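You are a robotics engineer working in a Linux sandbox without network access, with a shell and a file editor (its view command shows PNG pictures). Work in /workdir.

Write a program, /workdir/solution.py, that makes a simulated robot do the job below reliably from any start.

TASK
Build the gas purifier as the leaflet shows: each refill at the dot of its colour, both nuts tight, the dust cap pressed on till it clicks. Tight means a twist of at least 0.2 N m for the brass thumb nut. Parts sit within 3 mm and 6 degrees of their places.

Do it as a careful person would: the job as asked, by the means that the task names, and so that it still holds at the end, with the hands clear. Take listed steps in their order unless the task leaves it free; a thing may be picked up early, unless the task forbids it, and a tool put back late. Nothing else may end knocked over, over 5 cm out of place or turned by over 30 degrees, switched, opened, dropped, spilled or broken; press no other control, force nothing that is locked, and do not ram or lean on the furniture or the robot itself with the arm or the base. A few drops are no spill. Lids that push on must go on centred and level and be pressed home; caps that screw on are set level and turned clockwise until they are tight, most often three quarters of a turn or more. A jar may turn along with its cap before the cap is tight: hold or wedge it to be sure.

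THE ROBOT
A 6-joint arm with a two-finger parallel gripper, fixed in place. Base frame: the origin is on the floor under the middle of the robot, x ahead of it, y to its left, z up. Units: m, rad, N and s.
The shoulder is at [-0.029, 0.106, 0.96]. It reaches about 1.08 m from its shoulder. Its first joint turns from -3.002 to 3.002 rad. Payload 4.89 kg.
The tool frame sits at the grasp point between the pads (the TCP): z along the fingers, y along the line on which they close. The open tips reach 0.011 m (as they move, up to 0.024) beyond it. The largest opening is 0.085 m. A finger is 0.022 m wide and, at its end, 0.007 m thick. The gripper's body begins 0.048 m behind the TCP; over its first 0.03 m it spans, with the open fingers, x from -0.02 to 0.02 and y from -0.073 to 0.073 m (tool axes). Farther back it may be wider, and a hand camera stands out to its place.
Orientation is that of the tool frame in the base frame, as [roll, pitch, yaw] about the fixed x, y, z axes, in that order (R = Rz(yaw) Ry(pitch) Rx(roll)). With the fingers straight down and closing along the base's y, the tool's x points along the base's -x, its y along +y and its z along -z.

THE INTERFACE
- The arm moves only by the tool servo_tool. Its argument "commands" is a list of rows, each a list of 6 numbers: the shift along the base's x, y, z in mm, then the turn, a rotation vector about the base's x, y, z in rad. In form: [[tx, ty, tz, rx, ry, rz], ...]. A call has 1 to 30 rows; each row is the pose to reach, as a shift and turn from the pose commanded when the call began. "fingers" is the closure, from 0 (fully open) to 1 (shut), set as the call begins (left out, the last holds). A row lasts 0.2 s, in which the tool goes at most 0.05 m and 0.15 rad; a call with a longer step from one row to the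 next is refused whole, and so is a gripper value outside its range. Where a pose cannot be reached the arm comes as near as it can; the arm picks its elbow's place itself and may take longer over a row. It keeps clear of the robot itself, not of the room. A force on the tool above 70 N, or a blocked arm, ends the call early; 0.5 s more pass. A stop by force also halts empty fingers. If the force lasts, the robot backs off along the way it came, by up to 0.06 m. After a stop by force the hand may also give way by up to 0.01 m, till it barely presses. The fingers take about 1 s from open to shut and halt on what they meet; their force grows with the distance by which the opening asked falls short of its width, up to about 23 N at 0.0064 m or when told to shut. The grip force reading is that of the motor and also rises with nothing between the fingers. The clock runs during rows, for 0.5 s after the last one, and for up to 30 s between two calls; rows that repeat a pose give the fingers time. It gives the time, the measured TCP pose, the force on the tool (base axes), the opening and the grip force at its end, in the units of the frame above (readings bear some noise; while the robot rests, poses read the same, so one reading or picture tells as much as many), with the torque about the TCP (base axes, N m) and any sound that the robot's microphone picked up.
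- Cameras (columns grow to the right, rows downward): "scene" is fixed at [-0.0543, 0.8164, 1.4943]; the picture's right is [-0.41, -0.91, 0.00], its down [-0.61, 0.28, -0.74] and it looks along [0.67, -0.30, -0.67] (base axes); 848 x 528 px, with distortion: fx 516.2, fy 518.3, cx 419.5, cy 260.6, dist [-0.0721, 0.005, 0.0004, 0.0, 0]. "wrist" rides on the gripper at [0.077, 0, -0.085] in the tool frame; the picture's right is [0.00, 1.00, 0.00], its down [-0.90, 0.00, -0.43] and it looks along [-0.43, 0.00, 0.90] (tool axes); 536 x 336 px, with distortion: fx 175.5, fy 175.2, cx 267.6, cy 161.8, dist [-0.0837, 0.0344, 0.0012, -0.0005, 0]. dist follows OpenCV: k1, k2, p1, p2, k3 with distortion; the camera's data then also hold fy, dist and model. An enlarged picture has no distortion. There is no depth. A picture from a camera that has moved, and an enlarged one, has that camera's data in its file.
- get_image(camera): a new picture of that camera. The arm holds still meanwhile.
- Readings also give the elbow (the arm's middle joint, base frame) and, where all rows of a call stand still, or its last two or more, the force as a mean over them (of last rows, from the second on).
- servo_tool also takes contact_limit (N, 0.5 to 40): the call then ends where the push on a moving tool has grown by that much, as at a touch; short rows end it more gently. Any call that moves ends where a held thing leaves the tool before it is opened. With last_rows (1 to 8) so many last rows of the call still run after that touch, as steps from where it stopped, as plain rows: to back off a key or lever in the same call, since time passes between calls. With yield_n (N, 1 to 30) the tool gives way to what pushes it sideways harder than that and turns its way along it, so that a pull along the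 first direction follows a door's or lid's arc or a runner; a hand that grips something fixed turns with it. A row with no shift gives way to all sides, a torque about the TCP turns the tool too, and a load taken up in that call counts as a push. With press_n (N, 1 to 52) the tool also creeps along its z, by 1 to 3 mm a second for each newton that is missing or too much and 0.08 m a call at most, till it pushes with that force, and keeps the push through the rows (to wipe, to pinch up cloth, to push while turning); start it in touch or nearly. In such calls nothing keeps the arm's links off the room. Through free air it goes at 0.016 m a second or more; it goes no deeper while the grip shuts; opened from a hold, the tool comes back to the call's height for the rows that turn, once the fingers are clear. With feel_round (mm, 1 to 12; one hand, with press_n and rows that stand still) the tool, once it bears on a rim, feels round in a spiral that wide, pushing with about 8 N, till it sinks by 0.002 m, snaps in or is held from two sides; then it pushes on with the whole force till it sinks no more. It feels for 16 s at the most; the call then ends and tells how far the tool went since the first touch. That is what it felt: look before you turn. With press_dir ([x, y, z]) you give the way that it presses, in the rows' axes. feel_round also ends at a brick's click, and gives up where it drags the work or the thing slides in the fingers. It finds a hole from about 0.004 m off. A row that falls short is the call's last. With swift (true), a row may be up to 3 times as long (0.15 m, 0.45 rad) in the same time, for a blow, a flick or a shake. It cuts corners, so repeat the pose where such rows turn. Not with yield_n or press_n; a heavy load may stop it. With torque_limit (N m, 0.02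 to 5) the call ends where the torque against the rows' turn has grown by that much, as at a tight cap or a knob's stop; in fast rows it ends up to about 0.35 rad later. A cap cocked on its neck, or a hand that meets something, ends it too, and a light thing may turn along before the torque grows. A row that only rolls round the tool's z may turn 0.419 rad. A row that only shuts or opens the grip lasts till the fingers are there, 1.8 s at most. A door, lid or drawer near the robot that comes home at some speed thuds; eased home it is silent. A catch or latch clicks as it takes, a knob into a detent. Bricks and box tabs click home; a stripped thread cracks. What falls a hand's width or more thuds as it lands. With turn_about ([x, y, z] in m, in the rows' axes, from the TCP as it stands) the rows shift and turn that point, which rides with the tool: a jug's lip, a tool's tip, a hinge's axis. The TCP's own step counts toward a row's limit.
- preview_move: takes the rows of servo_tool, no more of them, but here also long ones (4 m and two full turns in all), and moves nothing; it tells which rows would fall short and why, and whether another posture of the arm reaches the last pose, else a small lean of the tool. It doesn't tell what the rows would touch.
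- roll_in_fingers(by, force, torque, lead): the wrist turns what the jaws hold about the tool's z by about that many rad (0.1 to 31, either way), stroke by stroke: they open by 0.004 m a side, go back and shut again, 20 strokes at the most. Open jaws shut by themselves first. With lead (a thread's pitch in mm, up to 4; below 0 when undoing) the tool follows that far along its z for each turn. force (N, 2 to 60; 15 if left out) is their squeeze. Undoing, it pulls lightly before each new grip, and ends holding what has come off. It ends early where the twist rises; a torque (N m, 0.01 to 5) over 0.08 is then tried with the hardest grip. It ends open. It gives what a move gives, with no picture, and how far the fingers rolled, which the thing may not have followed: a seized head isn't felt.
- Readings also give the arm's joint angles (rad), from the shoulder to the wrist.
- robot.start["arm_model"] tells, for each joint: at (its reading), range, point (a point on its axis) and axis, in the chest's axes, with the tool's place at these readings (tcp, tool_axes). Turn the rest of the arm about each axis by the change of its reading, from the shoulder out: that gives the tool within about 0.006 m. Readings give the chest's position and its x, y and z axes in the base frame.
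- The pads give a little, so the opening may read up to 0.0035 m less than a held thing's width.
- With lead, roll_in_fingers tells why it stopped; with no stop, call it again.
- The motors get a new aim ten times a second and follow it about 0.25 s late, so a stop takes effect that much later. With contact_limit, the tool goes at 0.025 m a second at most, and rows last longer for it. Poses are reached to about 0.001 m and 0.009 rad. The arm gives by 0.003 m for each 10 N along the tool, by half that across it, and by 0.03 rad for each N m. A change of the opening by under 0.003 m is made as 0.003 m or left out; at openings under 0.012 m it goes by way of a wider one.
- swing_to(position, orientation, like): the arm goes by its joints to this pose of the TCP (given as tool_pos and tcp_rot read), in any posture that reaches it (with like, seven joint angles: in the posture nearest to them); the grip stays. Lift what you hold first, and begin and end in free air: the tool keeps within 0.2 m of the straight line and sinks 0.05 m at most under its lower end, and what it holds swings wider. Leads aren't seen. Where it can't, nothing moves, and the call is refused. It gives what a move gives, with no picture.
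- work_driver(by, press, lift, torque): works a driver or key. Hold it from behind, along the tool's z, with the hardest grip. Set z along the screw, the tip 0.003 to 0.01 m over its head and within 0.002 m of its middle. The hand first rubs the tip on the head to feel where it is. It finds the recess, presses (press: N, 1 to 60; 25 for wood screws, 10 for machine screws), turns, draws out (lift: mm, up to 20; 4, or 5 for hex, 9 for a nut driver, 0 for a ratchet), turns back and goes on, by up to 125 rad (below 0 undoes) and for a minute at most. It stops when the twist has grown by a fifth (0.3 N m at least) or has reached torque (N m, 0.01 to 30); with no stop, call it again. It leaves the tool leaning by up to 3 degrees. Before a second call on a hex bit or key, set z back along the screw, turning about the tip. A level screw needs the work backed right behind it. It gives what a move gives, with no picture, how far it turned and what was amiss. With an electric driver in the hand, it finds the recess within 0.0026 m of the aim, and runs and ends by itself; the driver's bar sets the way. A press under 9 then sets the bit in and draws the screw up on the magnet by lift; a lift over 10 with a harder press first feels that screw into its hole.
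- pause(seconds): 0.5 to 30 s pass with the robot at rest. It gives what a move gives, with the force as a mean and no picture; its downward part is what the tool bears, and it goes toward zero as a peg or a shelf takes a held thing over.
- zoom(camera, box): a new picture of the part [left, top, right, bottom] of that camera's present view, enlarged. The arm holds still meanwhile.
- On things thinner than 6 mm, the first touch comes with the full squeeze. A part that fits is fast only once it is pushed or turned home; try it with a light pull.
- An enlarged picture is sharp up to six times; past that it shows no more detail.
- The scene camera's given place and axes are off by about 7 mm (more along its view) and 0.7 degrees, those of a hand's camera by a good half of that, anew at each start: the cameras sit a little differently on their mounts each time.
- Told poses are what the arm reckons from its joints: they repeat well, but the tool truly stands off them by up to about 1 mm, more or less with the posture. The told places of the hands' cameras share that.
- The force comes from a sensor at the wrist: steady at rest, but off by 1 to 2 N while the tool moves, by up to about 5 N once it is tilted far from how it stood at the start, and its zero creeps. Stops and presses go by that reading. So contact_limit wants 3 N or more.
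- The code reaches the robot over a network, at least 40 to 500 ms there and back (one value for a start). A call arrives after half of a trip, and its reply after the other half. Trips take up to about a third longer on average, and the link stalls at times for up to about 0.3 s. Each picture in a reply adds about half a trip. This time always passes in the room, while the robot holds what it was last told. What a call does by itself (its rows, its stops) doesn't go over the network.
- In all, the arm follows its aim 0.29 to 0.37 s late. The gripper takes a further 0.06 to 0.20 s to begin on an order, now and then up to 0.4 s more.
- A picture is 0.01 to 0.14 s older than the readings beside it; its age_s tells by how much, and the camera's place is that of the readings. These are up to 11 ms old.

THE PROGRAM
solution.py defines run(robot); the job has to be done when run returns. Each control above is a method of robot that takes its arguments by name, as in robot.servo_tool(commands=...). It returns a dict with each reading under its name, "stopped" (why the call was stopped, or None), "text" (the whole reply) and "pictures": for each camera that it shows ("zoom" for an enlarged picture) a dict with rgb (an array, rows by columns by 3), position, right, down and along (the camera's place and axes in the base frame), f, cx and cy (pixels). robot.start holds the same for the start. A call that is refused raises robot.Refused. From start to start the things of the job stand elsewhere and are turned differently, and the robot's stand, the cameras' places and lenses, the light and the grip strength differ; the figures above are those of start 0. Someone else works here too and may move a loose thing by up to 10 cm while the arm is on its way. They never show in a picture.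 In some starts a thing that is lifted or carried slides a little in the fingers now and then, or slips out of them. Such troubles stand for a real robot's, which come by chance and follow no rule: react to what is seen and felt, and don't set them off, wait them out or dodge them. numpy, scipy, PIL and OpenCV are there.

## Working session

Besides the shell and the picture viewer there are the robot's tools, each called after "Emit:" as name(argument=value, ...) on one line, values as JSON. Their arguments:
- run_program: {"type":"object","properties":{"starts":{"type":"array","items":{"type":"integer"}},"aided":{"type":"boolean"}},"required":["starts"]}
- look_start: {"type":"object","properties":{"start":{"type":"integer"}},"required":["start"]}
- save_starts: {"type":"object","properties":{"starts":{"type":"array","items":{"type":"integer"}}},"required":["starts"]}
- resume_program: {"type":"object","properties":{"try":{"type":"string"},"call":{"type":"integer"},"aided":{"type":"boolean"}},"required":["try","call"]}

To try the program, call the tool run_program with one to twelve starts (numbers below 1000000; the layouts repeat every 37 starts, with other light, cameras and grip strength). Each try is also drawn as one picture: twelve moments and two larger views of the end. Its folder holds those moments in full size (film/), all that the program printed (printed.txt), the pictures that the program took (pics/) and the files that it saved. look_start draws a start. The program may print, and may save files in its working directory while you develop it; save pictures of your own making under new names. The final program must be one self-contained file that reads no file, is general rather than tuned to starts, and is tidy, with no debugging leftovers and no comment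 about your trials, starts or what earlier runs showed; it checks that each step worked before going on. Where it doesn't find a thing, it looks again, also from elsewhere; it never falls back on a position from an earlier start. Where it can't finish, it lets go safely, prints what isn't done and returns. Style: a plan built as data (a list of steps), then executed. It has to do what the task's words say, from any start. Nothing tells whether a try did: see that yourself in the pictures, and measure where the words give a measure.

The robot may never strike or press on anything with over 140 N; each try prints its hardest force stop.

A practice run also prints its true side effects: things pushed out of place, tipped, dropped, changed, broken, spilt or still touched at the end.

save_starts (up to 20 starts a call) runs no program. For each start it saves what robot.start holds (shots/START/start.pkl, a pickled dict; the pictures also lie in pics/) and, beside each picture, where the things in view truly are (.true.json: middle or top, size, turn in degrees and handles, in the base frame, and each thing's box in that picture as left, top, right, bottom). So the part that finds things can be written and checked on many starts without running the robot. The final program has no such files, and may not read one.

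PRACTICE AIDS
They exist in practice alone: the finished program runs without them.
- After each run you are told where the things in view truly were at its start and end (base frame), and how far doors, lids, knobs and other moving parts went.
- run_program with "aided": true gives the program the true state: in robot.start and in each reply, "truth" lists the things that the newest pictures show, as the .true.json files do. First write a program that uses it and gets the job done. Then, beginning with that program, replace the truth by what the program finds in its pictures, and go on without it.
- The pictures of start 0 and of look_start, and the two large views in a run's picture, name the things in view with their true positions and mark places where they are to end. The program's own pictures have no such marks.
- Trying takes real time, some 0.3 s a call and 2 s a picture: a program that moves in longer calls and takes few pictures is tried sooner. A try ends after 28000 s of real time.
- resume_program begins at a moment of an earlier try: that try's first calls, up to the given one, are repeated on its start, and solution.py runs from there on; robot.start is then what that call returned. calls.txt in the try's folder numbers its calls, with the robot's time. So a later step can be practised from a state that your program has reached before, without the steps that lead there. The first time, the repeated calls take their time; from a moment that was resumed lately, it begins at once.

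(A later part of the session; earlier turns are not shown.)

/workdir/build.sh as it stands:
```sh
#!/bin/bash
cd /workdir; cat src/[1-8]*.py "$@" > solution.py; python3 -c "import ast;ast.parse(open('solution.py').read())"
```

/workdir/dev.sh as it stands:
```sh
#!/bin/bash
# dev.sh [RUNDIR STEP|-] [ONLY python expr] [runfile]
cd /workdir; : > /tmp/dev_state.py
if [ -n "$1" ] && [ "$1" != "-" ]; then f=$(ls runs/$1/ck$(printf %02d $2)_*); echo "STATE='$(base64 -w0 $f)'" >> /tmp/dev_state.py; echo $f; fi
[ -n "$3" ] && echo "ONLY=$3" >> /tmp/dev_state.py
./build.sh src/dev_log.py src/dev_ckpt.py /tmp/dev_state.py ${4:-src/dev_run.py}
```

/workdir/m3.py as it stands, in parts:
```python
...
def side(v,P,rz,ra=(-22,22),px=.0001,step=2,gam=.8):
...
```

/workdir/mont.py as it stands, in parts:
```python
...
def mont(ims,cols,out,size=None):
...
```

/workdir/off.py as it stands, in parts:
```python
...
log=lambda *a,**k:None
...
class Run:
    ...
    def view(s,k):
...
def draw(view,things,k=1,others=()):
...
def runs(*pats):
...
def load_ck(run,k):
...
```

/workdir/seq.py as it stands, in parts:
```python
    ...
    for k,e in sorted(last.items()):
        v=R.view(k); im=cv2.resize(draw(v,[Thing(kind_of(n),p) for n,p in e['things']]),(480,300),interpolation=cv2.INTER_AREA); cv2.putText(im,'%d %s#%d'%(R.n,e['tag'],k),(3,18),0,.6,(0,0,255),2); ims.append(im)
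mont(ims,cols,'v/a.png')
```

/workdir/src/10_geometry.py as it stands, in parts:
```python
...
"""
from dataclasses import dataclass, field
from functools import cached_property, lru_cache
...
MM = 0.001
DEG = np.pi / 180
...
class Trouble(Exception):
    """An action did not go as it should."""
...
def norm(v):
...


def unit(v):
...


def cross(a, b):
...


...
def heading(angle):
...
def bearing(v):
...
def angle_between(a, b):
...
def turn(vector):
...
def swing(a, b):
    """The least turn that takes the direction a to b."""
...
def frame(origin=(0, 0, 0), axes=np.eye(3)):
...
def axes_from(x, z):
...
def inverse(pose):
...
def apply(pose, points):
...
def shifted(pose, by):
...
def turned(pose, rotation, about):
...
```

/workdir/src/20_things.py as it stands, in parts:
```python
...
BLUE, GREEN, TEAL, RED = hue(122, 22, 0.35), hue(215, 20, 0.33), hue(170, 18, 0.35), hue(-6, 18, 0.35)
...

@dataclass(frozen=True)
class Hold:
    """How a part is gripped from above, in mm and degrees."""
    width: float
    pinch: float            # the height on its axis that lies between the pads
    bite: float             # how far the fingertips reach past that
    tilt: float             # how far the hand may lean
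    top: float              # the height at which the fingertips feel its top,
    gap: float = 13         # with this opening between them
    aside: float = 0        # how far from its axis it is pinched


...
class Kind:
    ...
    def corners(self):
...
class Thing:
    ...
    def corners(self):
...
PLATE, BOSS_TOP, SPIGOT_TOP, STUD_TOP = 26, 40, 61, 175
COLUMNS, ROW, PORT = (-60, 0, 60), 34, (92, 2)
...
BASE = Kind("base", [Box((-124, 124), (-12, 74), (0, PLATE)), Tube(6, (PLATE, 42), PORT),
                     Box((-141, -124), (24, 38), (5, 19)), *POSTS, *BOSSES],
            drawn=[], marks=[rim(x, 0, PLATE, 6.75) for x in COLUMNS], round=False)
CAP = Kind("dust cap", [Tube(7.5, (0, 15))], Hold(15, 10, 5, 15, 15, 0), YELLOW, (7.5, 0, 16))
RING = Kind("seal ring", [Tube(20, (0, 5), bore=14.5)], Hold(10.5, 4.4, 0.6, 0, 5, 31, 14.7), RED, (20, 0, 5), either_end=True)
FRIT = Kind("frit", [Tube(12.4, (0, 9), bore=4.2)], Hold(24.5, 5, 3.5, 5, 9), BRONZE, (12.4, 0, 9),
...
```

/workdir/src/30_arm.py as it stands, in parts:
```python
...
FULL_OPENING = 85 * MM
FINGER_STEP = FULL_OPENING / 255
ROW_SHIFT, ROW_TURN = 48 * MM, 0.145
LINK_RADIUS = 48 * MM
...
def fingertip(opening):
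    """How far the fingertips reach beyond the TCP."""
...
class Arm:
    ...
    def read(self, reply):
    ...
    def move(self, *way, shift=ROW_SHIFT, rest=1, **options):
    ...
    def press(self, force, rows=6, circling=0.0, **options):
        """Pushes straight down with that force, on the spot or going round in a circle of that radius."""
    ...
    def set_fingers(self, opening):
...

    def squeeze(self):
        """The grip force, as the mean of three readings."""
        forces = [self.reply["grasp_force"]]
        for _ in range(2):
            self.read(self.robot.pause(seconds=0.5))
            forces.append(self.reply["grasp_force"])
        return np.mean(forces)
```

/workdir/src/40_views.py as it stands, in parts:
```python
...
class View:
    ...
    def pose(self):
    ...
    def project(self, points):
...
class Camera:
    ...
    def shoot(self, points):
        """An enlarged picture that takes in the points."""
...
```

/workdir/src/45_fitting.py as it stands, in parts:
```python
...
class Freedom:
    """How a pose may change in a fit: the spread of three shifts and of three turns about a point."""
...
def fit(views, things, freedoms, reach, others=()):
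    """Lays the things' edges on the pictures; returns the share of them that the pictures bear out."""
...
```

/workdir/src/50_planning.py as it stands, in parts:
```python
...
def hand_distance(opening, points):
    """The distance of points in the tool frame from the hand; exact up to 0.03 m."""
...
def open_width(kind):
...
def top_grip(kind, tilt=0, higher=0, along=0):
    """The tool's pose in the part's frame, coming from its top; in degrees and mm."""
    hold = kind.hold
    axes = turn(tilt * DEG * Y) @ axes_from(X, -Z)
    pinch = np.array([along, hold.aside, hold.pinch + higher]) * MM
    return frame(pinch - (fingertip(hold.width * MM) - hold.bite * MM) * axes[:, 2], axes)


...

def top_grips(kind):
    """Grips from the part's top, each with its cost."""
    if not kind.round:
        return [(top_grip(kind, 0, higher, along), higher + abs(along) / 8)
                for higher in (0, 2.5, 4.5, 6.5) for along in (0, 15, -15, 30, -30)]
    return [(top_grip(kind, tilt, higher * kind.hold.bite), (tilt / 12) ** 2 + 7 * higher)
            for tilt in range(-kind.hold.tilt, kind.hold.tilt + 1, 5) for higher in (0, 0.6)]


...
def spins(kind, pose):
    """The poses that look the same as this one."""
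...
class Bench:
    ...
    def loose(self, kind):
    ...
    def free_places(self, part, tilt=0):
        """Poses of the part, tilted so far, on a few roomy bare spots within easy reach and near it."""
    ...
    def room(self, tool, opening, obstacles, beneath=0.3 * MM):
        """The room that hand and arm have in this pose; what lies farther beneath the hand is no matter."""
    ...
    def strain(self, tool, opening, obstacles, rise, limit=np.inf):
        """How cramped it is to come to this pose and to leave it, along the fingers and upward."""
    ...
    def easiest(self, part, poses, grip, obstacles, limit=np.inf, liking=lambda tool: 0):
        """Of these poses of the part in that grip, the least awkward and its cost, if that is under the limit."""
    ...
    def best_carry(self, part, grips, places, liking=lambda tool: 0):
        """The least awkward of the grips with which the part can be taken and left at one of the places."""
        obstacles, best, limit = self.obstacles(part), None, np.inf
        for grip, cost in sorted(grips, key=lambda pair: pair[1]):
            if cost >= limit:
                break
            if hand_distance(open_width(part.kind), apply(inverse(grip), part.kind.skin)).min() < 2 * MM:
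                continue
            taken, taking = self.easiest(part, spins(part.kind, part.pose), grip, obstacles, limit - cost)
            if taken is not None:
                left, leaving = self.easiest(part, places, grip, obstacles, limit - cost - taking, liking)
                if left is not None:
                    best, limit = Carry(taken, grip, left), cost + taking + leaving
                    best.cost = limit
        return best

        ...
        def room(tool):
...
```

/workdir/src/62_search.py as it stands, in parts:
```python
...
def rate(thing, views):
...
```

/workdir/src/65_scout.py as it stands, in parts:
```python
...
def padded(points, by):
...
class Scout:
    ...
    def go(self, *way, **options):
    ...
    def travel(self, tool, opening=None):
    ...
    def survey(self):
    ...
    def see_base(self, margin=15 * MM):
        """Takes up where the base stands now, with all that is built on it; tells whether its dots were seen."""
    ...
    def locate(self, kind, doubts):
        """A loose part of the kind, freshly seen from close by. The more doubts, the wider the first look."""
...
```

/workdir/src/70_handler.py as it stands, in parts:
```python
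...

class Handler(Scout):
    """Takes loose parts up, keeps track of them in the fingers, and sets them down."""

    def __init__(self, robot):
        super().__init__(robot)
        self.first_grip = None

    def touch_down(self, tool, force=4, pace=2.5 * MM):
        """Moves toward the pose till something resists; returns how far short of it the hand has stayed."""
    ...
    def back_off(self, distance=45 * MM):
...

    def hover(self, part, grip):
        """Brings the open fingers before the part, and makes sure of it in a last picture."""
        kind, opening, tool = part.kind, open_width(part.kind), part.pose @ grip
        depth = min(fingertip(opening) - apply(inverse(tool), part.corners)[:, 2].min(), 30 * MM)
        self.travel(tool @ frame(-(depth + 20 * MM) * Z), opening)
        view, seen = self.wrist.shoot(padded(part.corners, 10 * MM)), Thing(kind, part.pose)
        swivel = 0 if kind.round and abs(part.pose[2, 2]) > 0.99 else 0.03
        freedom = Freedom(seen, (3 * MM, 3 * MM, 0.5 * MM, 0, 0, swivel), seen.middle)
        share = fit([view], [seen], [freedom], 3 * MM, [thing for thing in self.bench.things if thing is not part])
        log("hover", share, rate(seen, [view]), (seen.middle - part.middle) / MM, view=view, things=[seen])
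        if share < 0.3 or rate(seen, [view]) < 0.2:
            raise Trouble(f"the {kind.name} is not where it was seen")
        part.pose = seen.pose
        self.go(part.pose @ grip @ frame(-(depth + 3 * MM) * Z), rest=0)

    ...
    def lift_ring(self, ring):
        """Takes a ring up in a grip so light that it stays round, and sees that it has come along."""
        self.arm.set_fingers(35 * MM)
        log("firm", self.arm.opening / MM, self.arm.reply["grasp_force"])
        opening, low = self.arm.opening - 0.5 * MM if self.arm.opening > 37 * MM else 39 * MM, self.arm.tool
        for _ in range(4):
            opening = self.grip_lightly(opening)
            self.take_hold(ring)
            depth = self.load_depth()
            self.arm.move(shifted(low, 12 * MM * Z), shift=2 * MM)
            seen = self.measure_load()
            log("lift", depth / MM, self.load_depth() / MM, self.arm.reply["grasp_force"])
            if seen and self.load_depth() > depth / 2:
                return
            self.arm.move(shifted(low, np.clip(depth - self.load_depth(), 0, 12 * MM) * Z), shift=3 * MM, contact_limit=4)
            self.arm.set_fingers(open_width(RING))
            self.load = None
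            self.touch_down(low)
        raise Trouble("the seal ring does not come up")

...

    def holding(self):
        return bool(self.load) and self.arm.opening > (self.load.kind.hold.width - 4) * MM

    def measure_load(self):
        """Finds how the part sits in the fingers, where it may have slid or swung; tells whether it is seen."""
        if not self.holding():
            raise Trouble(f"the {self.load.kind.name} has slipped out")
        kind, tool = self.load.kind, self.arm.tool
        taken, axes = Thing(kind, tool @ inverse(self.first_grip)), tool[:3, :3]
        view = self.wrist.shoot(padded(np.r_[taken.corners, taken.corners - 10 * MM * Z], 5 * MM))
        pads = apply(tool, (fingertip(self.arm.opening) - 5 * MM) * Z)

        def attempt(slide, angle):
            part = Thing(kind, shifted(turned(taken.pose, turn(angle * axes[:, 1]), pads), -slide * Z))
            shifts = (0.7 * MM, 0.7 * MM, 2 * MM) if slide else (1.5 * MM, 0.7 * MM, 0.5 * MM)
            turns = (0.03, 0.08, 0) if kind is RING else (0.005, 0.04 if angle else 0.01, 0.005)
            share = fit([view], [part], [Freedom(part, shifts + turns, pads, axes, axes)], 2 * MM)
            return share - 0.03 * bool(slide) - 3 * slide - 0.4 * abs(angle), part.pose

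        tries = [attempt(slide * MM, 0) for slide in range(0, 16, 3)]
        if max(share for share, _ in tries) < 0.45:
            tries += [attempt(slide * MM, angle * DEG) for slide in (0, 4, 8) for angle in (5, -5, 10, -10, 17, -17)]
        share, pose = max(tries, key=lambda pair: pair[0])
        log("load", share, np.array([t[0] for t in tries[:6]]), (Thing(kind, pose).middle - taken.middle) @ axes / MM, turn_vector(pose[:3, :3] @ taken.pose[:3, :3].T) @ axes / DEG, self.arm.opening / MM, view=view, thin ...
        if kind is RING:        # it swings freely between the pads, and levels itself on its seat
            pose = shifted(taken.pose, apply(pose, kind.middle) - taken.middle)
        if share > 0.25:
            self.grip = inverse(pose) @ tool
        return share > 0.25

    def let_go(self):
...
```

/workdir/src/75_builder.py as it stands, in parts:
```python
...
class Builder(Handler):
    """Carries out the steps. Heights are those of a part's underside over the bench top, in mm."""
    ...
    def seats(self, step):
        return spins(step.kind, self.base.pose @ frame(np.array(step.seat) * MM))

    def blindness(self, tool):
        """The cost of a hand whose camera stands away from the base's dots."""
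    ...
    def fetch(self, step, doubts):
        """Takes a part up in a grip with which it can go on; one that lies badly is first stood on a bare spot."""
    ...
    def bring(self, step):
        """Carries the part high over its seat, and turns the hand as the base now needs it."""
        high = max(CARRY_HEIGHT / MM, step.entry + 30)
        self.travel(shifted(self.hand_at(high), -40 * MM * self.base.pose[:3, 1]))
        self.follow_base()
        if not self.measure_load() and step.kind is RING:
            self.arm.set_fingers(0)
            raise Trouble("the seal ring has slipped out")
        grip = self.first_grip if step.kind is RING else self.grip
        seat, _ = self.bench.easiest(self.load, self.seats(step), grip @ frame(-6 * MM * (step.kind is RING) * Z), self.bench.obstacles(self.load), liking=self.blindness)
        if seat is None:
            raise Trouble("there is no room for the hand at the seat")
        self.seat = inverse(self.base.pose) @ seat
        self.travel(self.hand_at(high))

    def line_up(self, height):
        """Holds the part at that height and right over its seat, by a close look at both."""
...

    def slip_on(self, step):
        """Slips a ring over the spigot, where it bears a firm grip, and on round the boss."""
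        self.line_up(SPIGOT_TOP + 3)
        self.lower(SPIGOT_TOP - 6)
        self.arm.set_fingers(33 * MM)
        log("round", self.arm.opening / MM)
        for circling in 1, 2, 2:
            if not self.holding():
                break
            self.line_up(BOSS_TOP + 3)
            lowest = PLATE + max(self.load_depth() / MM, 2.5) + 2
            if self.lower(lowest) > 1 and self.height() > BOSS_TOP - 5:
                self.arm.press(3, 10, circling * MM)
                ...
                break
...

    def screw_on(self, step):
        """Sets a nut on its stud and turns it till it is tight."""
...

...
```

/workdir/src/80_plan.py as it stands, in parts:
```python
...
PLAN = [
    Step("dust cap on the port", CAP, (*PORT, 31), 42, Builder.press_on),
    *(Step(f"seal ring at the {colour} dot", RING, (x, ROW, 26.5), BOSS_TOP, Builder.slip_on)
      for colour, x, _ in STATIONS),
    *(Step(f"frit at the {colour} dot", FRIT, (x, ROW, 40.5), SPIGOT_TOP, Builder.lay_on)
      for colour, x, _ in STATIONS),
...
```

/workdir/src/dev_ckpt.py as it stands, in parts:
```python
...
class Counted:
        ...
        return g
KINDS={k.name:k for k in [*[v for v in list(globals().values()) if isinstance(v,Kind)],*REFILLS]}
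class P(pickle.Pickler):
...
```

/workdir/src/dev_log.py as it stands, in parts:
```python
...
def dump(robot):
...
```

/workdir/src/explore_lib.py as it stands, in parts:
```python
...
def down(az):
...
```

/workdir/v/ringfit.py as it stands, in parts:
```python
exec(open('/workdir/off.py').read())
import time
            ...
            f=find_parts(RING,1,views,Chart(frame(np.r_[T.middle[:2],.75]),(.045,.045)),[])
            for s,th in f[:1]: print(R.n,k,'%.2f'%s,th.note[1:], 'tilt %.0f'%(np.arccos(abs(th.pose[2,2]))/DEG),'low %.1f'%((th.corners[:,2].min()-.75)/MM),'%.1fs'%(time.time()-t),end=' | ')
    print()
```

View /workdir/v/a.png

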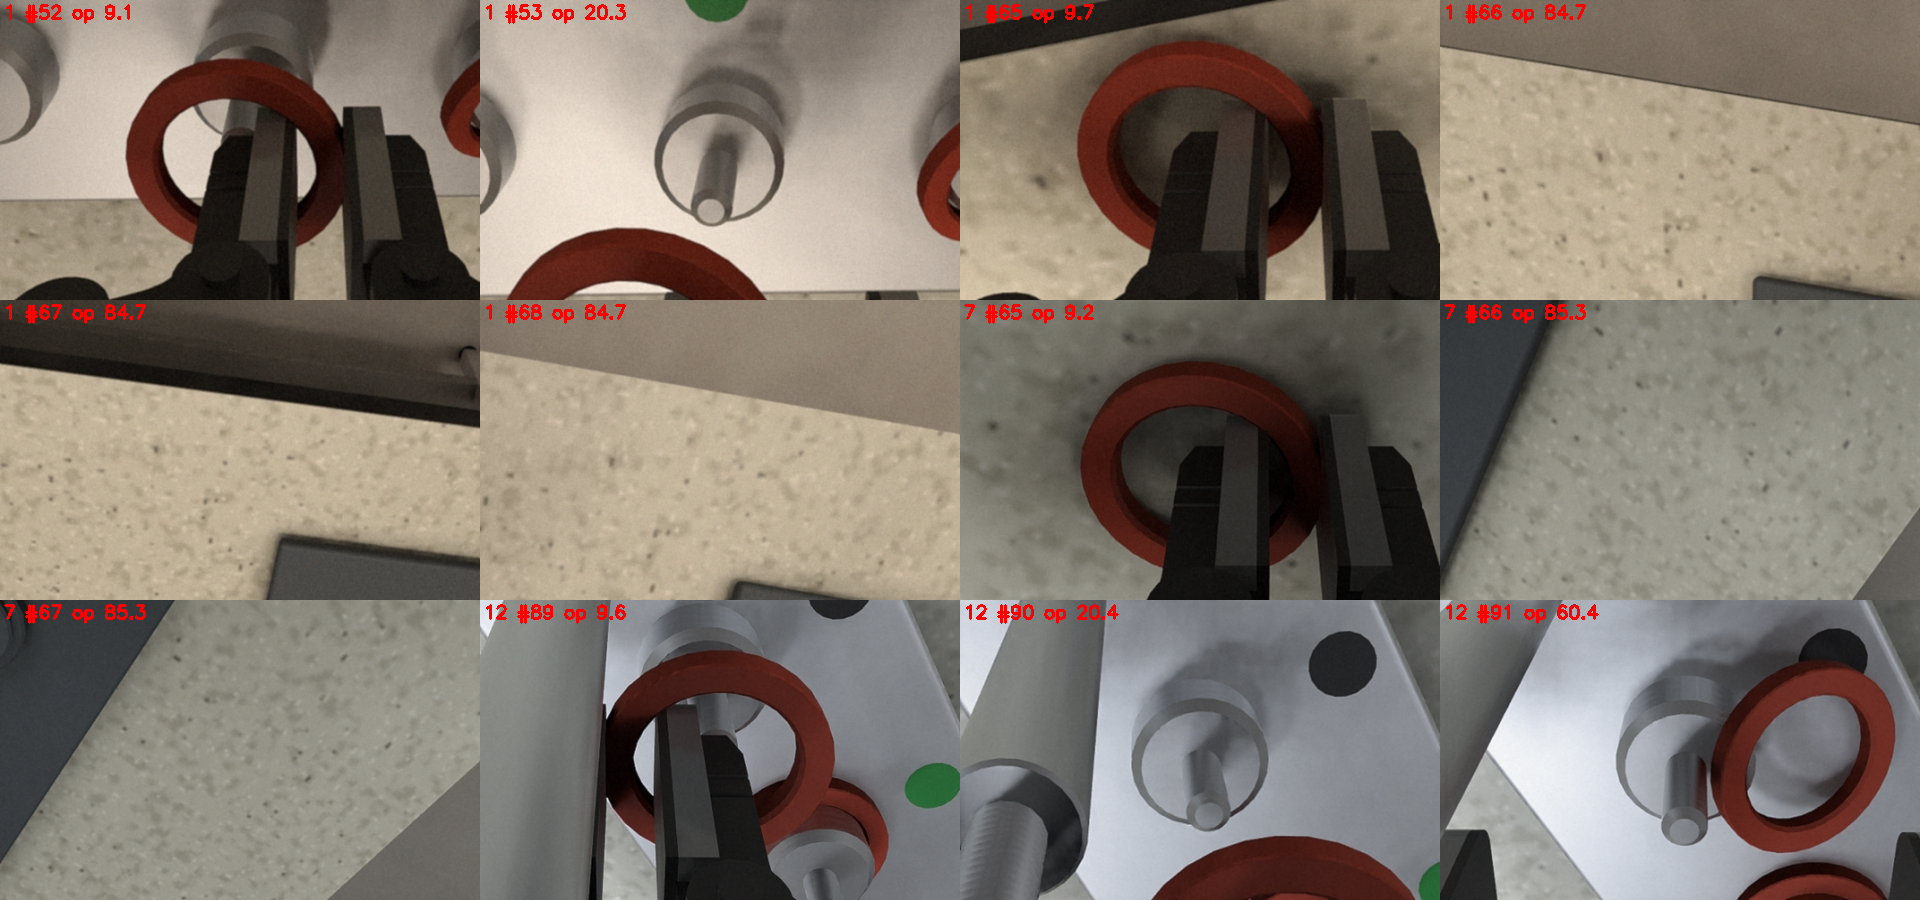

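```bash
cd /workdir
cat > v/ringseat.py <<'E'
exec(open('/workdir/off.py').read())
def ring_on_boss(view, seat, others):
    middle, best = apply(seat, RING.middle), (0, None)
    for tilt, angle in [(0, 0)] + [(22, a) for a in range(0, 360, 45)]:
        high = heading(angle * DEG)
        ring = Thing(RING, shifted(turned(seat, turn(tilt * DEG * cross(high, Z)), middle), np.sin(tilt*DEG) * (20 * MM * Z - 9 * MM * high)))
        spread = (3 * MM, 3 * MM, 1 * MM, 0.1, 0.1, 0) if tilt else (0.5 * MM,) * 3 + (0.02, 0.02, 0)
        for _ in range(2 if tilt else 1):
            share = fit([view], [ring], [Freedom(ring, spread, ring.middle)], 3 * MM if tilt else 1.5*MM, others)
        s=share + rate(ring, [view])
        if not tilt: first=(share,rate(ring,[view]))
        best = max(best, (s, ring), key=lambda p: p[0])
    return best, first
ims=[]
for R in runs('037_*'):
    for e in R.log:
        if e['tag'] in('left','end'):
            v=R.view(e['view']); base=[Thing(BASE,p) for n,p in e['all'] if n=='base'][0]
            seat=min((base.pose@frame(np.array([x,ROW,26.5])*MM) for x in COLUMNS),key=lambda s:norm(v.project(s[:3,3])-v.size/2))
            t=time.time(); (s,ring),first=ring_on_boss(v,seat,[base]); loc=inverse(seat)@ring.pose
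            print(R.n,e['tag'],e['view'],'%.2f'%s,np.round(first,2),np.round((apply(loc,RING.middle)-RING.middle)/MM,1),'tilt %.0f'%(np.arccos(loc[2,2])/DEG),'high %.0f'%(bearing(-loc[:3,2])/DEG),'tool y %.0f'%(bearing((inverse(seat)@v.tool)[:3,1])/DEG),'%.1fs'%(time.time()-t))
            im=cv2.resize(draw(v,[ring],1,[base]),(384,240),interpolation=cv2.INTER_AREA); cv2.putText(im,'%d %s#%d'%(R.n,e['tag'],e['view']),(3,18),0,.6,(0,0,255),2); ims.append(im)
mont(ims,5,'v/a.png')
E
timeout 500 python3 v/ringseat.py
```

```text
1 left 35 1.74 [0.18 0.49] [-1.7  3.3  6.4] tilt 27 high -54 tool y 120 1.1s
1 end 36 1.78 [0.21 0.43] [-1.3  3.1  6.3] tilt 26 high -57 tool y 120 1.0s
1 left 53 0.13 [ 0.06 -0.07] [-0.3 -1.5  6.8] tilt 19 high 71 tool y 180 1.1s
1 end 54 0.38 [0.1  0.14] [-2.1 -1.7  7.2] tilt 22 high 28 tool y 130 1.3s
12 left 50 1.54 [0.27 0.03] [-5.   4.   6.4] tilt 25 high -24 tool y 120 1.2s
12 end 51 1.73 [0.2  0.06] [-2.5  5.3  6.5] tilt 28 high -55 tool y 120 1.5s
12 left 68 1.79 [0.38 0.92] [-0.9  0.2  5.9] tilt 24 high 18 tool y -180 1.0s
12 end 69 1.50 [0.61 0.89] [-0.4  0.7  0.1] tilt 1 high -153 tool y 140 1.2s
12 left 90 0.15 [ 0.05 -0.07] [1.6 0.2 7.5] tilt 26 high 113 tool y -120 1.1s
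12 end 91 0.27 [0.05 0.  ] [ 1.2 -1.2  6.8] tilt 22 high 154 tool y -120 1.1s
2 left 35 1.31 [0.2 0.1] [-4.5  5.   6.6] tilt 22 high -29 tool y 120 1.0s
2 end 36 1.73 [ 0.23 -0.06] [-2.6  5.3  7.1] tilt 27 high -54 tool y 120 0.9s
2 left 53 1.80 [0.21 0.09] [-5.2 -3.   6.6] tilt 23 high 37 tool y 180 1.0s
2 end 54 1.71 [0.2  0.07] [-4.3 -2.2  6.9] tilt 27 high 36 tool y -140 1.1s
7 left 35 1.85 [0.19 0.76] [-1.9  2.3  6.5] tilt 26 high -46 tool y 120 1.0s
7 end 36 1.77 [0.19 0.36] [-1.7  3.6  7. ] tilt 27 high -60 tool y 120 0.8s
7 left 53 1.98 [0.51 1.  ] [ 0.3 -1.2  6. ] tilt 24 high 58 tool y -180 1.0s
7 end 54 1.68 [0.82 0.86] [-0.2 -0.3 -0.4] tilt 1 high -8 tool y -140 1.2s
```

View /workdir/v/a.png

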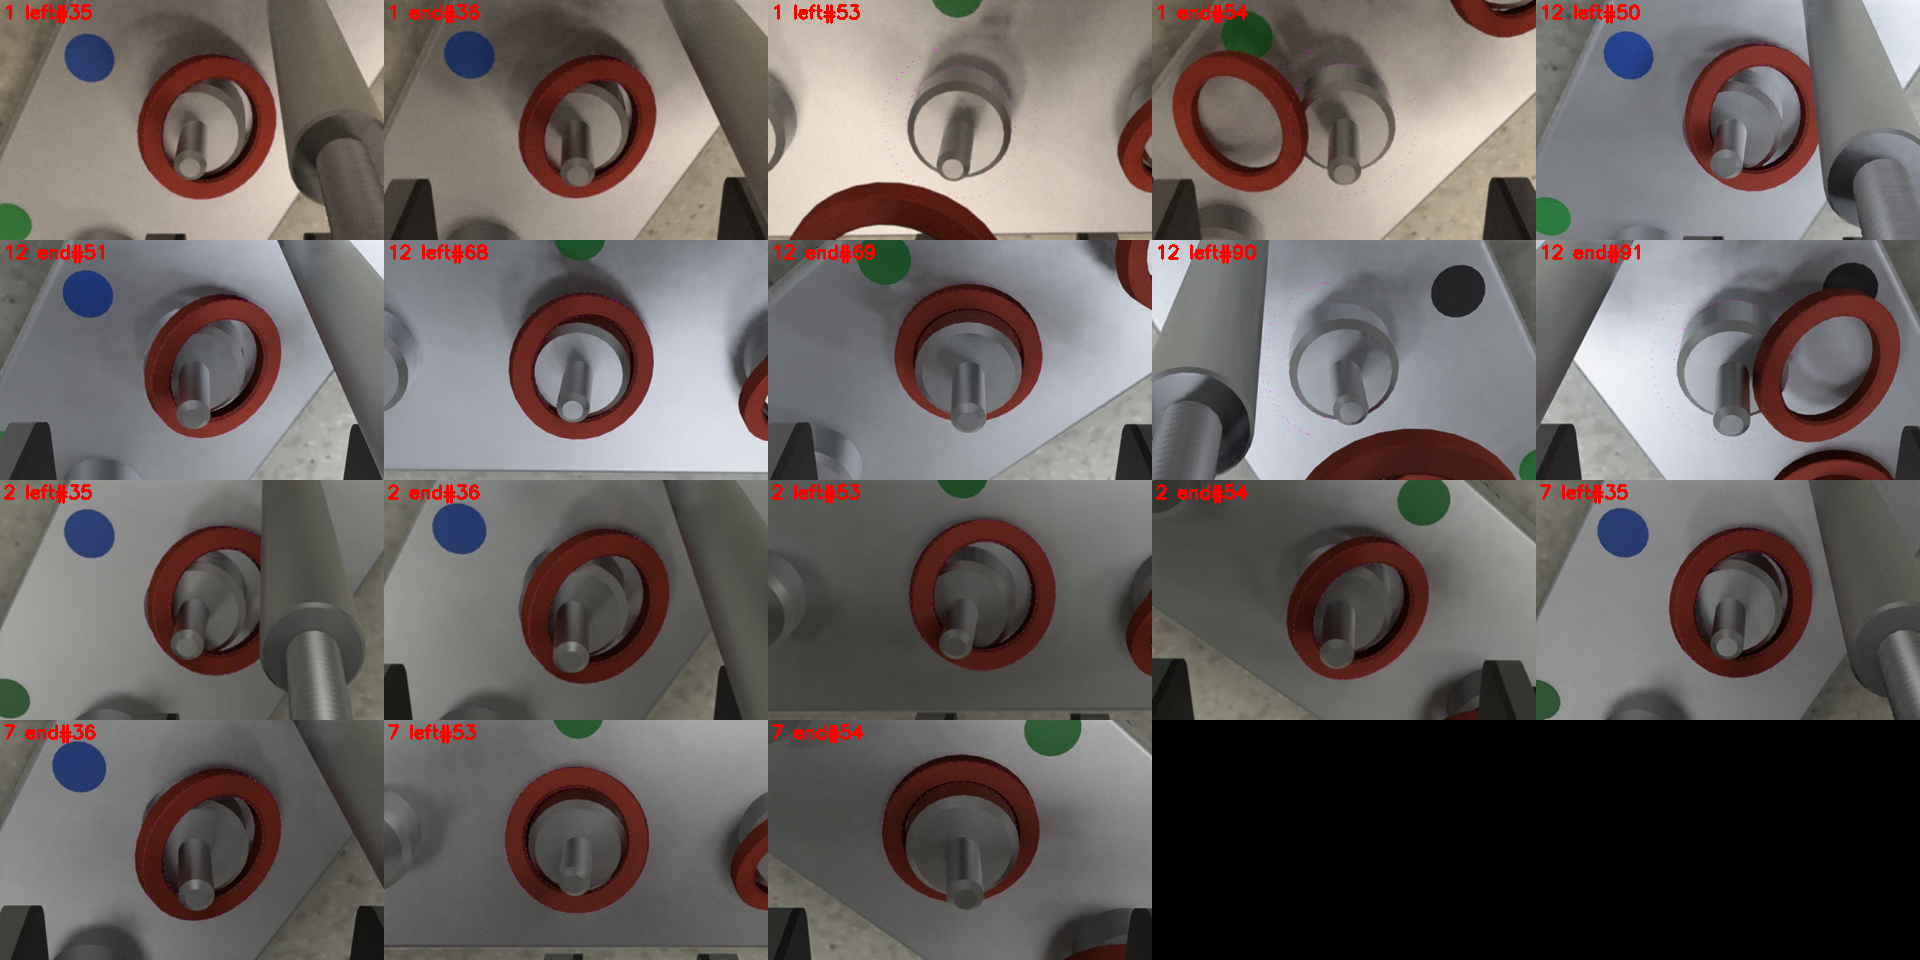

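```bash
cd /workdir && python3 - <<'E'
import re
def sub(f,a,b,n=1):
    s=open(f).read(); assert s.count(a)>=1,(f,a); open(f,'w').write(s.replace(a,b) if n==0 else s.replace(a,b,n))
def cut(f,start,end,new=''):
    s=open(f).read(); i=s.index(start); j=s.index(end,i); open(f,'w').write(s[:i]+new+s[j:])
sub('src/10_geometry.py','import dataclass, field','import dataclass, field, replace')
sub('src/20_things.py','''    aside: float = 0        # how far from its axis it is pinched
''','')
sub('src/20_things.py','Hold(10.5, 4.4, 0.6, 0, 5, 31, 14.7), RED, (20, 0, 5), either_end=True)',
 'Hold(8.5, 2.5, 2, 0, 5), RED, (20, 0, 5), either_end=True)\nHOOP = replace(RING, hold=Hold(39.5, 2.5, 0.7, 0, 5))       # a ring, gripped across instead of by its wall')
sub('src/30_arm.py','FINGER_STEP = FULL_OPENING / 255\n','')
cut('src/30_arm.py','\n    def squeeze(self):','        return np.mean(forces)'); sub('src/30_arm.py','        return np.mean(forces)\n','')
f='src/50_planning.py'
sub(f,'[along, hold.aside, hold.pinch + higher]','[along, 0, hold.pinch + higher]')
sub(f,'''def top_grips(kind):
    """Grips from the part's top, each with its cost."""
''','''LEAN=[22]
def wall_grip(facing, tilt):
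    """The tool's pose in a ring's frame, with one corner of the pads down on either side of its wall."""
    axes = turn(tilt * DEG * Y) @ axes_from(facing * X, -Z)
    corner = np.array([-11 * MM * np.sign(axes[2, 0]), 0, fingertip(RING.hold.width * MM)])
    if not tilt: return frame(np.array([0, 14.7, -1.5]) * MM - fingertip(RING.hold.width * MM) * axes[:, 2], axes)
    return frame(np.array([3.5 * np.sign(tilt), 16.8, 0.5]) * MM - axes @ corner, axes)


def top_grips(kind):
    """Grips from the part's top, each with its cost."""
    if kind is RING:
        return [(wall_grip(facing, tilt), 0) for facing in (1, -1) for tilt in (LEAN[0], -LEAN[0])]
''')
sub(f,'''@dataclass
class Carry:''','''def takes(part):
    """The poses from which a grip on the part is reckoned. A cocked ring counts as level with its high side."""
    axis = part.pose[:3, 2] * np.sign(part.pose[2, 2])
    if part.kind is not RING or axis[2] > np.cos(5 * DEG):
        return spins(part.kind, part.pose)
    wall = part.middle + 16 * MM * unit(Z - axis[2] * axis)
    return [frame(wall, turn((bearing(axis) + aside * DEG) * Z)) @ frame(16 * MM * X - RING.middle, turn(np.pi / 2 * Z))
            for aside in (0, 15, -15)]


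@dataclass
class Carry:''')
sub(f,'self.easiest(part, spins(part.kind, part.pose), grip, obstacles, limit - cost)','self.easiest(part, takes(part), grip, obstacles, limit - cost)')

f='src/70_handler.py'
cut(f,'    def hover(self','    def holding(self)','''    def hover(self, part, tool, opening):
        """Brings the open fingers before that pose and looks at the part; returns the change in the part's pose."""
        kind = part.kind
        depth = min(fingertip(opening) - apply(inverse(tool), part.corners)[:, 2].min(), 30 * MM)
        self.travel(tool @ frame(-(depth + 20 * MM) * Z), opening)
        view, seen = self.wrist.shoot(padded(part.corners, 10 * MM)), Thing(kind, part.pose)
        swivel = 0 if kind.round and abs(part.pose[2, 2]) > 0.99 else 0.03
        freedom = Freedom(seen, (3 * MM, 3 * MM, 0.5 * MM, 0, 0, swivel), seen.middle)
        share = fit([view], [seen], [freedom], 3 * MM, [thing for thing in self.bench.things if thing is not part])
        log("hover", share, rate(seen, [view]), (seen.middle - part.middle) / MM, view=view, things=[seen])
        if share < 0.3 or rate(seen, [view]) < 0.2:
            raise Trouble(f"the {kind.name} is not where it was seen")
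        change, part.pose = seen.pose @ inverse(part.pose), seen.pose
        self.go(change @ tool @ frame(-(depth + 3 * MM) * Z), rest=0)
        return change

    def pick(self, part, carry):
        kind = part.kind
        taken = self.hover(part, carry.taken @ carry.grip, open_width(kind)) @ carry.taken
        short = self.touch_down(taken @ carry.grip, 4, 4 * MM)
        log("down", short / MM)
        if short > 4 * MM:
            raise Trouble(f"the fingers met something on their way to the {kind.name}")
        if short:
            self.arm.move(shifted(self.arm.tool, (0.5 if kind is RING else 1.5) * MM * Z))
        self.arm.set_fingers(0)
        log("grip", self.arm.opening / MM, self.arm.reply["grasp_force"], self.arm.force)
        if abs(self.arm.opening / MM - kind.hold.width) > (4 if kind is RING else 2):
            raise Trouble(f"the fingers did not close on the {kind.name}")
        self.take_hold(part, taken)
        self.go(shifted(self.arm.tool, 20 * MM * Z), shift=8 * MM, rest=0)

    def take_hold(self, part, pose):
        """Notes the grip; the shutting pads have set the part square between them."""
        local = Thing(part.kind, inverse(self.arm.tool) @ pose)
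        if part.kind is not RING:
            axis = local.pose[:3, :3] @ part.kind.axis
            local.pose = shifted(turned(local.pose, swing(axis, unit(axis * [1, 0, 1])), local.middle), -local.middle * Y)
        self.load = part
        self.grip = self.first_grip = inverse(local.pose)

    def on_holder(self, part):
        """Whether it is a ring that sits on its holder, whose lip fills its bore."""
        return (part.kind is RING and abs(part.pose[2, 2]) > np.cos(5 * DEG)
                and abs(part.corners[:, 2].min() - self.bench.top - HOLDER) < 4 * MM)

    def cock(self, ring):
        """Tips a ring up on the lip of its holder, so that its wall stands free on one side."""
        grip = top_grip(HOOP)
        pose, _ = self.bench.easiest(Thing(HOOP, ring.pose), spins(HOOP, ring.pose), grip, self.bench.obstacles(ring))
        if pose is None:
            raise Trouble("there is no room to grip the seal ring")
        tool = self.hover(ring, pose @ grip, open_width(HOOP)) @ pose @ grip
        self.touch_down(shifted(tool, -4 * MM * Z), 5, 6 * MM)
        self.arm.set_fingers(36 * MM)
        high = tool[:3, 1]
        tipped = turned(self.arm.tool, turn(10 * DEG * cross(high, Z)), ring.middle - 17 * MM * high)
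        self.arm.move(shifted(tipped, -1 * MM * high), shifted(tipped, -6.5 * MM * high), shift=3 * MM)
        self.arm.set_fingers(open_width(HOOP))
        self.go(shifted(self.arm.tool, 30 * MM * Z))

''')
sub(f,'class Handler(Scout):','HOLDER = 15.5 * MM          # how high over the bench top a ring lies on its holder\n\n\nclass Handler(Scout):')
sub(f,'''        kind, tool = self.load.kind, self.arm.tool
''','''        kind, tool = self.load.kind, self.arm.tool
        if kind is RING:        # it need only drop round the spigot
            return True
''')
sub(f,"turns = (0.03, 0.08, 0) if kind is RING else (0.005, 0.04 if angle else 0.01, 0.005)","turns = (0.005, 0.04 if angle else 0.01, 0.005)")
cut(f,'        if kind is RING:        # it swings','        if share > 0.25:')

f='src/75_builder.py'
sub(f,'''        return spins(step.kind, self.base.pose @ frame(np.array(step.seat) * MM))
''','''        """The poses in which the part may be let go."""
        height = step.entry if step.kind is RING else step.seat[2]
        return spins(step.kind, self.base.pose @ frame(np.array([*step.seat[:2], height]) * MM))
''')
sub(f,'''        for _ in range(4):
            part, doubts = self.locate(step.kind, doubts), 0
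''','''        for _ in range(5):
            part, doubts = self.locate(step.kind, doubts), 0
            if self.on_holder(part):
                self.cock(part)
                continue
''')
cut(f,'        if not self.measure_load() and step.kind is RING:','        if seat is None:','''        self.measure_load()
        seat, _ = self.bench.easiest(self.load, self.seats(step), self.grip, self.bench.obstacles(self.load),
                                     liking=self.blindness)
''')
cut(f,'    def slip_on(self','    def screw_on(','''    def see_ring(self, seat):
        """The pose of the ring that lies on the boss, seated or cocked to any side."""
        self.see_base()
        seat = self.base.pose @ seat
        view, middle, best = self.wrist.shoot(padded(apply(seat, RING.corners), 18 * MM)), apply(seat, RING.middle), (0, None)
        for tilt, high in [(0, X), *((22 * DEG, heading(angle * DEG)) for angle in range(0, 360, 45))]:
            pose = turned(seat, turn(tilt * cross(high, Z)), middle)
            ring = Thing(RING, shifted(pose, np.sin(tilt) * (20 * Z - 9 * high) * MM))
            spread = (3 * MM, 3 * MM, 1 * MM, 0.1, 0.1, 0) if tilt else (0.5 * MM,) * 3 + (0.02, 0.02, 0)
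            for _ in range(2):
                share = fit([view], [ring], [Freedom(ring, spread, ring.middle)], 3 * MM if tilt else 1.5 * MM, [self.base])
            best = max(best, (share + rate(ring, [view]), ring), key=lambda pair: pair[0])
        log("ring", best[0], (apply(inverse(seat), best[1].middle) - RING.middle) / MM, np.arccos(best[1].pose[2, 2]) / DEG, bearing(-(inverse(view.tool) @ best[1].pose)[:3, 2]) / DEG, view=view, things=[best[1]])
        if best[0] < 0.9:
            raise Trouble("the seal ring has not landed on its boss")
        return best[1].pose

    def settle(self, ring, seat):
        """Draws a cocked ring to the middle of its boss, and pushes its high side down."""
        seat, obstacles = self.base.pose @ seat, self.bench.obstacles(ring)
        off = (ring.middle - seat[:3, 3]) * [1, 1, 0]
        aside = off * min(1, 7 * MM / norm(off))
        tool = min((pose @ top_grip(HOOP) for pose in spins(HOOP, seat)),
                   key=lambda tool: self.blindness(tool) + angle_between(tool[:3, 0], self.arm.tool[:3, 0]) / 2 + sum(
                       self.bench.strain(shifted(tool, by), open_width(HOOP), obstacles, 0.16) for by in (0 * off, aside)))
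        log("settle", bearing((inverse(seat) @ tool)[:3, 0]) / DEG, [self.bench.room(shifted(tool, by), open_width(HOOP), obstacles) / MM for by in (0 * off, aside)])
        self.travel(shifted(tool, aside + 30 * MM * Z), open_width(HOOP))
        self.touch_down(shifted(tool, aside), 4, 5 * MM)
        self.arm.set_fingers(37.5 * MM)
        log("hoop", self.arm.opening / MM, self.arm.reply["grasp_force"], (self.arm.tool - tool)[:3, 3] / MM)
        self.arm.move(shifted(self.arm.tool, (tool - self.arm.tool)[:3, 3] * [1, 1, 0] + 0.7 * MM * unit(off)), shift=2 * MM, contact_limit=3)
        log("drawn", (self.arm.tool - tool)[:3, 3] / MM, self.arm.force)
        self.arm.set_fingers(46 * MM)
        tool = shifted(tool, (fingertip(28 * MM) - fingertip(HOOP.hold.width * MM) - 1.8 * MM) * Z)
        for gap, height in (22, 13.5), (30, 5):
            self.arm.move(shifted(tool, 30 * MM * Z))
            if gap == 22: self.see_ring(inverse(self.base.pose) @ seat)
            self.arm.set_fingers(gap * MM)
            self.arm.move(shifted(tool, (height - 3) * MM * Z), shift=4 * MM, contact_limit=6)
            log("tamp", gap, (self.arm.tool - tool)[2, 3] / MM - height, self.arm.force)
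            if self.arm.tool[2, 3] > tool[2, 3] + (height + 1.5) * MM:
                self.arm.press(6, 8, 1 * MM)
                log("tamp2", gap, (self.arm.tool - tool)[2, 3] / MM - height, self.arm.force)
            if gap == 22: self.arm.move(shifted(tool, 50 * MM * Z)); self.see_ring(inverse(self.base.pose) @ seat)
        self.arm.move(shifted(tool, 50 * MM * Z))
        self.arm.set_fingers(open_width(HOOP))

    def drop_on(self, step):
        """Drops a ring round the spigot, and settles it on the boss till it is seen to lie flat."""
        self.line_up(step.entry)
        log("over", view=self.wrist.shoot(padded(apply(self.arm.tool @ inverse(self.grip), RING.corners), 0.01)))
        ring, seat = self.let_go(), frame(np.array(step.seat) * MM)
        for _ in range(5):
            ring.pose = self.see_ring(seat)
            if ring.pose[2, 2] > np.cos(4 * DEG) and ring.middle[2] < self.bench.top + seat[2, 3] + 5 * MM:
                ring.pose, ring.built_in = self.base.pose @ seat, True
                return
            self.settle(ring, seat)
        raise Trouble("the seal ring does not go down round its boss")

''')
sub('src/80_plan.py','RING, (x, ROW, 26.5), BOSS_TOP, Builder.slip_on','RING, (x, ROW, 26.5), SPIGOT_TOP + 2, Builder.drop_on')
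E
cat > src/dev_x.py <<'E'

def run(robot):
    import traceback
    B=ROBOT[0]=Builder(Counted(robot,robot.start))
    try:
        B.survey()
        for k in range(3):
            log('RING',k); step=PLAN[1+k]; LEAN[0]=0 if k==0 else 22
            try:
                B.fetch(step,0)
                log('held',B.arm.opening/MM,view=B.wrist.shoot(padded(apply(B.arm.tool@inverse(B.grip),RING.corners),.012)))
                if k==2:
                    p,_=B.bench.easiest(B.load,B.bench.free_places(B.load),B.grip,B.bench.obstacles(B.load))
                    B.travel(shifted(p,.012*Z)@B.grip); r=B.let_go(); r.pose=p; B.fetch(step,0)
                    log('held',B.arm.opening/MM,view=B.wrist.shoot(padded(apply(B.arm.tool@inverse(B.grip),RING.corners),.012)))
                B.bring(step); B.drop_on(step)
            except Trouble as e:
                log('TROUBLE',e); B.bench.loose(RING)[0].built_in=True; B.load=None; B.arm.set_fingers(.02); B.back_off()
    except Exception as e:
        traceback.print_exc(); log('ERROR',repr(e))
    dump(B.robot)
E
./dev.sh - - "" src/dev_x.py; cat > /tmp/t.py <<'E'
exec(open('/workdir/off.py').read())
B=load_ck('032_start2',1); b=B.bench
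for lean in 0,22:
    LEAN[0]=lean
    for g,_ in top_grips(RING):
        print(lean,np.round(apply(g,np.array([[11,0,0],[-11,0,0]])*MM+fingertip(.0085)*Z)/MM,1).tolist(),hand_distance(open_width(RING),apply(inverse(g),RING.skin)).min())
    for k in 1,2,3:
        r=b.loose(RING)[k-1]; r.pose=turned(r.pose,turn(np.array([.3,.2,0])),r.middle) if lean==0 else r.pose
        c=b.best_carry(r,top_grips(RING),B.seats(PLAN[k]),B.blindness)
        t=inverse(B.base.pose)@c.left@c.grip; print(k,c.cost,bearing(t[:3,0])/DEG,t[:3,2].round(2),apply(t,fingertip(.0085)*Z)/MM, apply(c.taken@c.grip,fingertip(.0085)*Z)/MM-r.middle/MM, r.pose[:3,2].round(2))
E
timeout 200 python3 /tmp/t.py
```

```text
0 [[11.0, 14.7, -1.5], [-11.0, 14.7, -1.5]] 0.0037256698
0 [[11.0, 14.7, -1.5], [-11.0, 14.7, -1.5]] 0.0037256698
0 [[-11.0, 14.7, -1.5], [11.0, 14.7, -1.5]] 0.0037256698
0 [[-11.0, 14.7, -1.5], [11.0, 14.7, -1.5]] 0.0037256698Traceback (most recent call last):
  File "/tmp/t.py", line 8, in <module>
    r=b.loose(RING)[k-1]; r.pose=turned(r.pose,turn(np.array([.3,.2,0])),r.middle) if lean==0 else r.pose
      ~~~~~~~~~~~~~^^^^^
IndexError: list index out of range
```

```bash
cd /workdir && sed -i 's/,\*REFILLS\]}/,*REFILLS,RING]}/' src/dev_ckpt.py && ./dev.sh - - "" src/dev_x.py && timeout 200 python3 /tmp/t.py
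```

```text
0 [[11.0, 14.7, -1.5], [-11.0, 14.7, -1.5]] 0.0037256698
0 [[11.0, 14.7, -1.5], [-11.0, 14.7, -1.5]] 0.0037256698
0 [[-11.0, 14.7, -1.5], [11.0, 14.7, -1.5]] 0.0037256698
0 [[-11.0, 14.7, -1.5], [11.0, 14.7, -1.5]] 0.0037256698
1 1.0035050179683678 -150.0 [ 0.  0. -1.] [-67.34999999  46.73057343  61.5       ] [-7.32804292 11.59863485  1.64469954] [ 0.2  -0.29  0.94]
2 0.0019036711133924799 -90.0 [ 0.  0. -1.] [-14.7  34.   61.5] [-7.32804292 11.59863485  1.64469954] [ 0.2  -0.29  0.94]
3 0.6116929849765654 -40.000000000000014 [ 0.  0. -1.] [50.55102213 22.73914668 61.5       ] [-7.32804292 11.59863485  1.64469954] [ 0.2  -0.29  0.94]
22 [[3.5, 16.8, 0.5], [-16.9, 16.8, 8.7]] 0.0045175855
22 [[16.9, 16.8, 8.7], [-3.5, 16.8, 0.5]] 0.0042625316
22 [[-16.9, 16.8, 8.7], [3.5, 16.8, 0.5]] 0.0045175855
22 [[-3.5, 16.8, 0.5], [16.9, 16.8, 8.7]] 0.0042625316
1 0.8010769862426464 -40.000000000000014 [-0.29  0.24 -0.93] [-75.93058072  25.43650195  67.62067253] [-4.48321897 18.01688054  7.76537206] [ 0.2  -0.29  0.94]
2 0.11148015971005934 -90.0 [ 0.    0.37 -0.93] [-16.8         40.6990224   67.62067253] [-4.48321897 18.01688054  7.76537206] [ 0.2  -0.29  0.94]
3 0.21333109792908275 -110.0 [ 0.13  0.35 -0.93] [46.50436457 46.04096032 67.62067253] [-4.48321897 18.01688054  7.76537206] [ 0.2  -0.29  0.94]
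```

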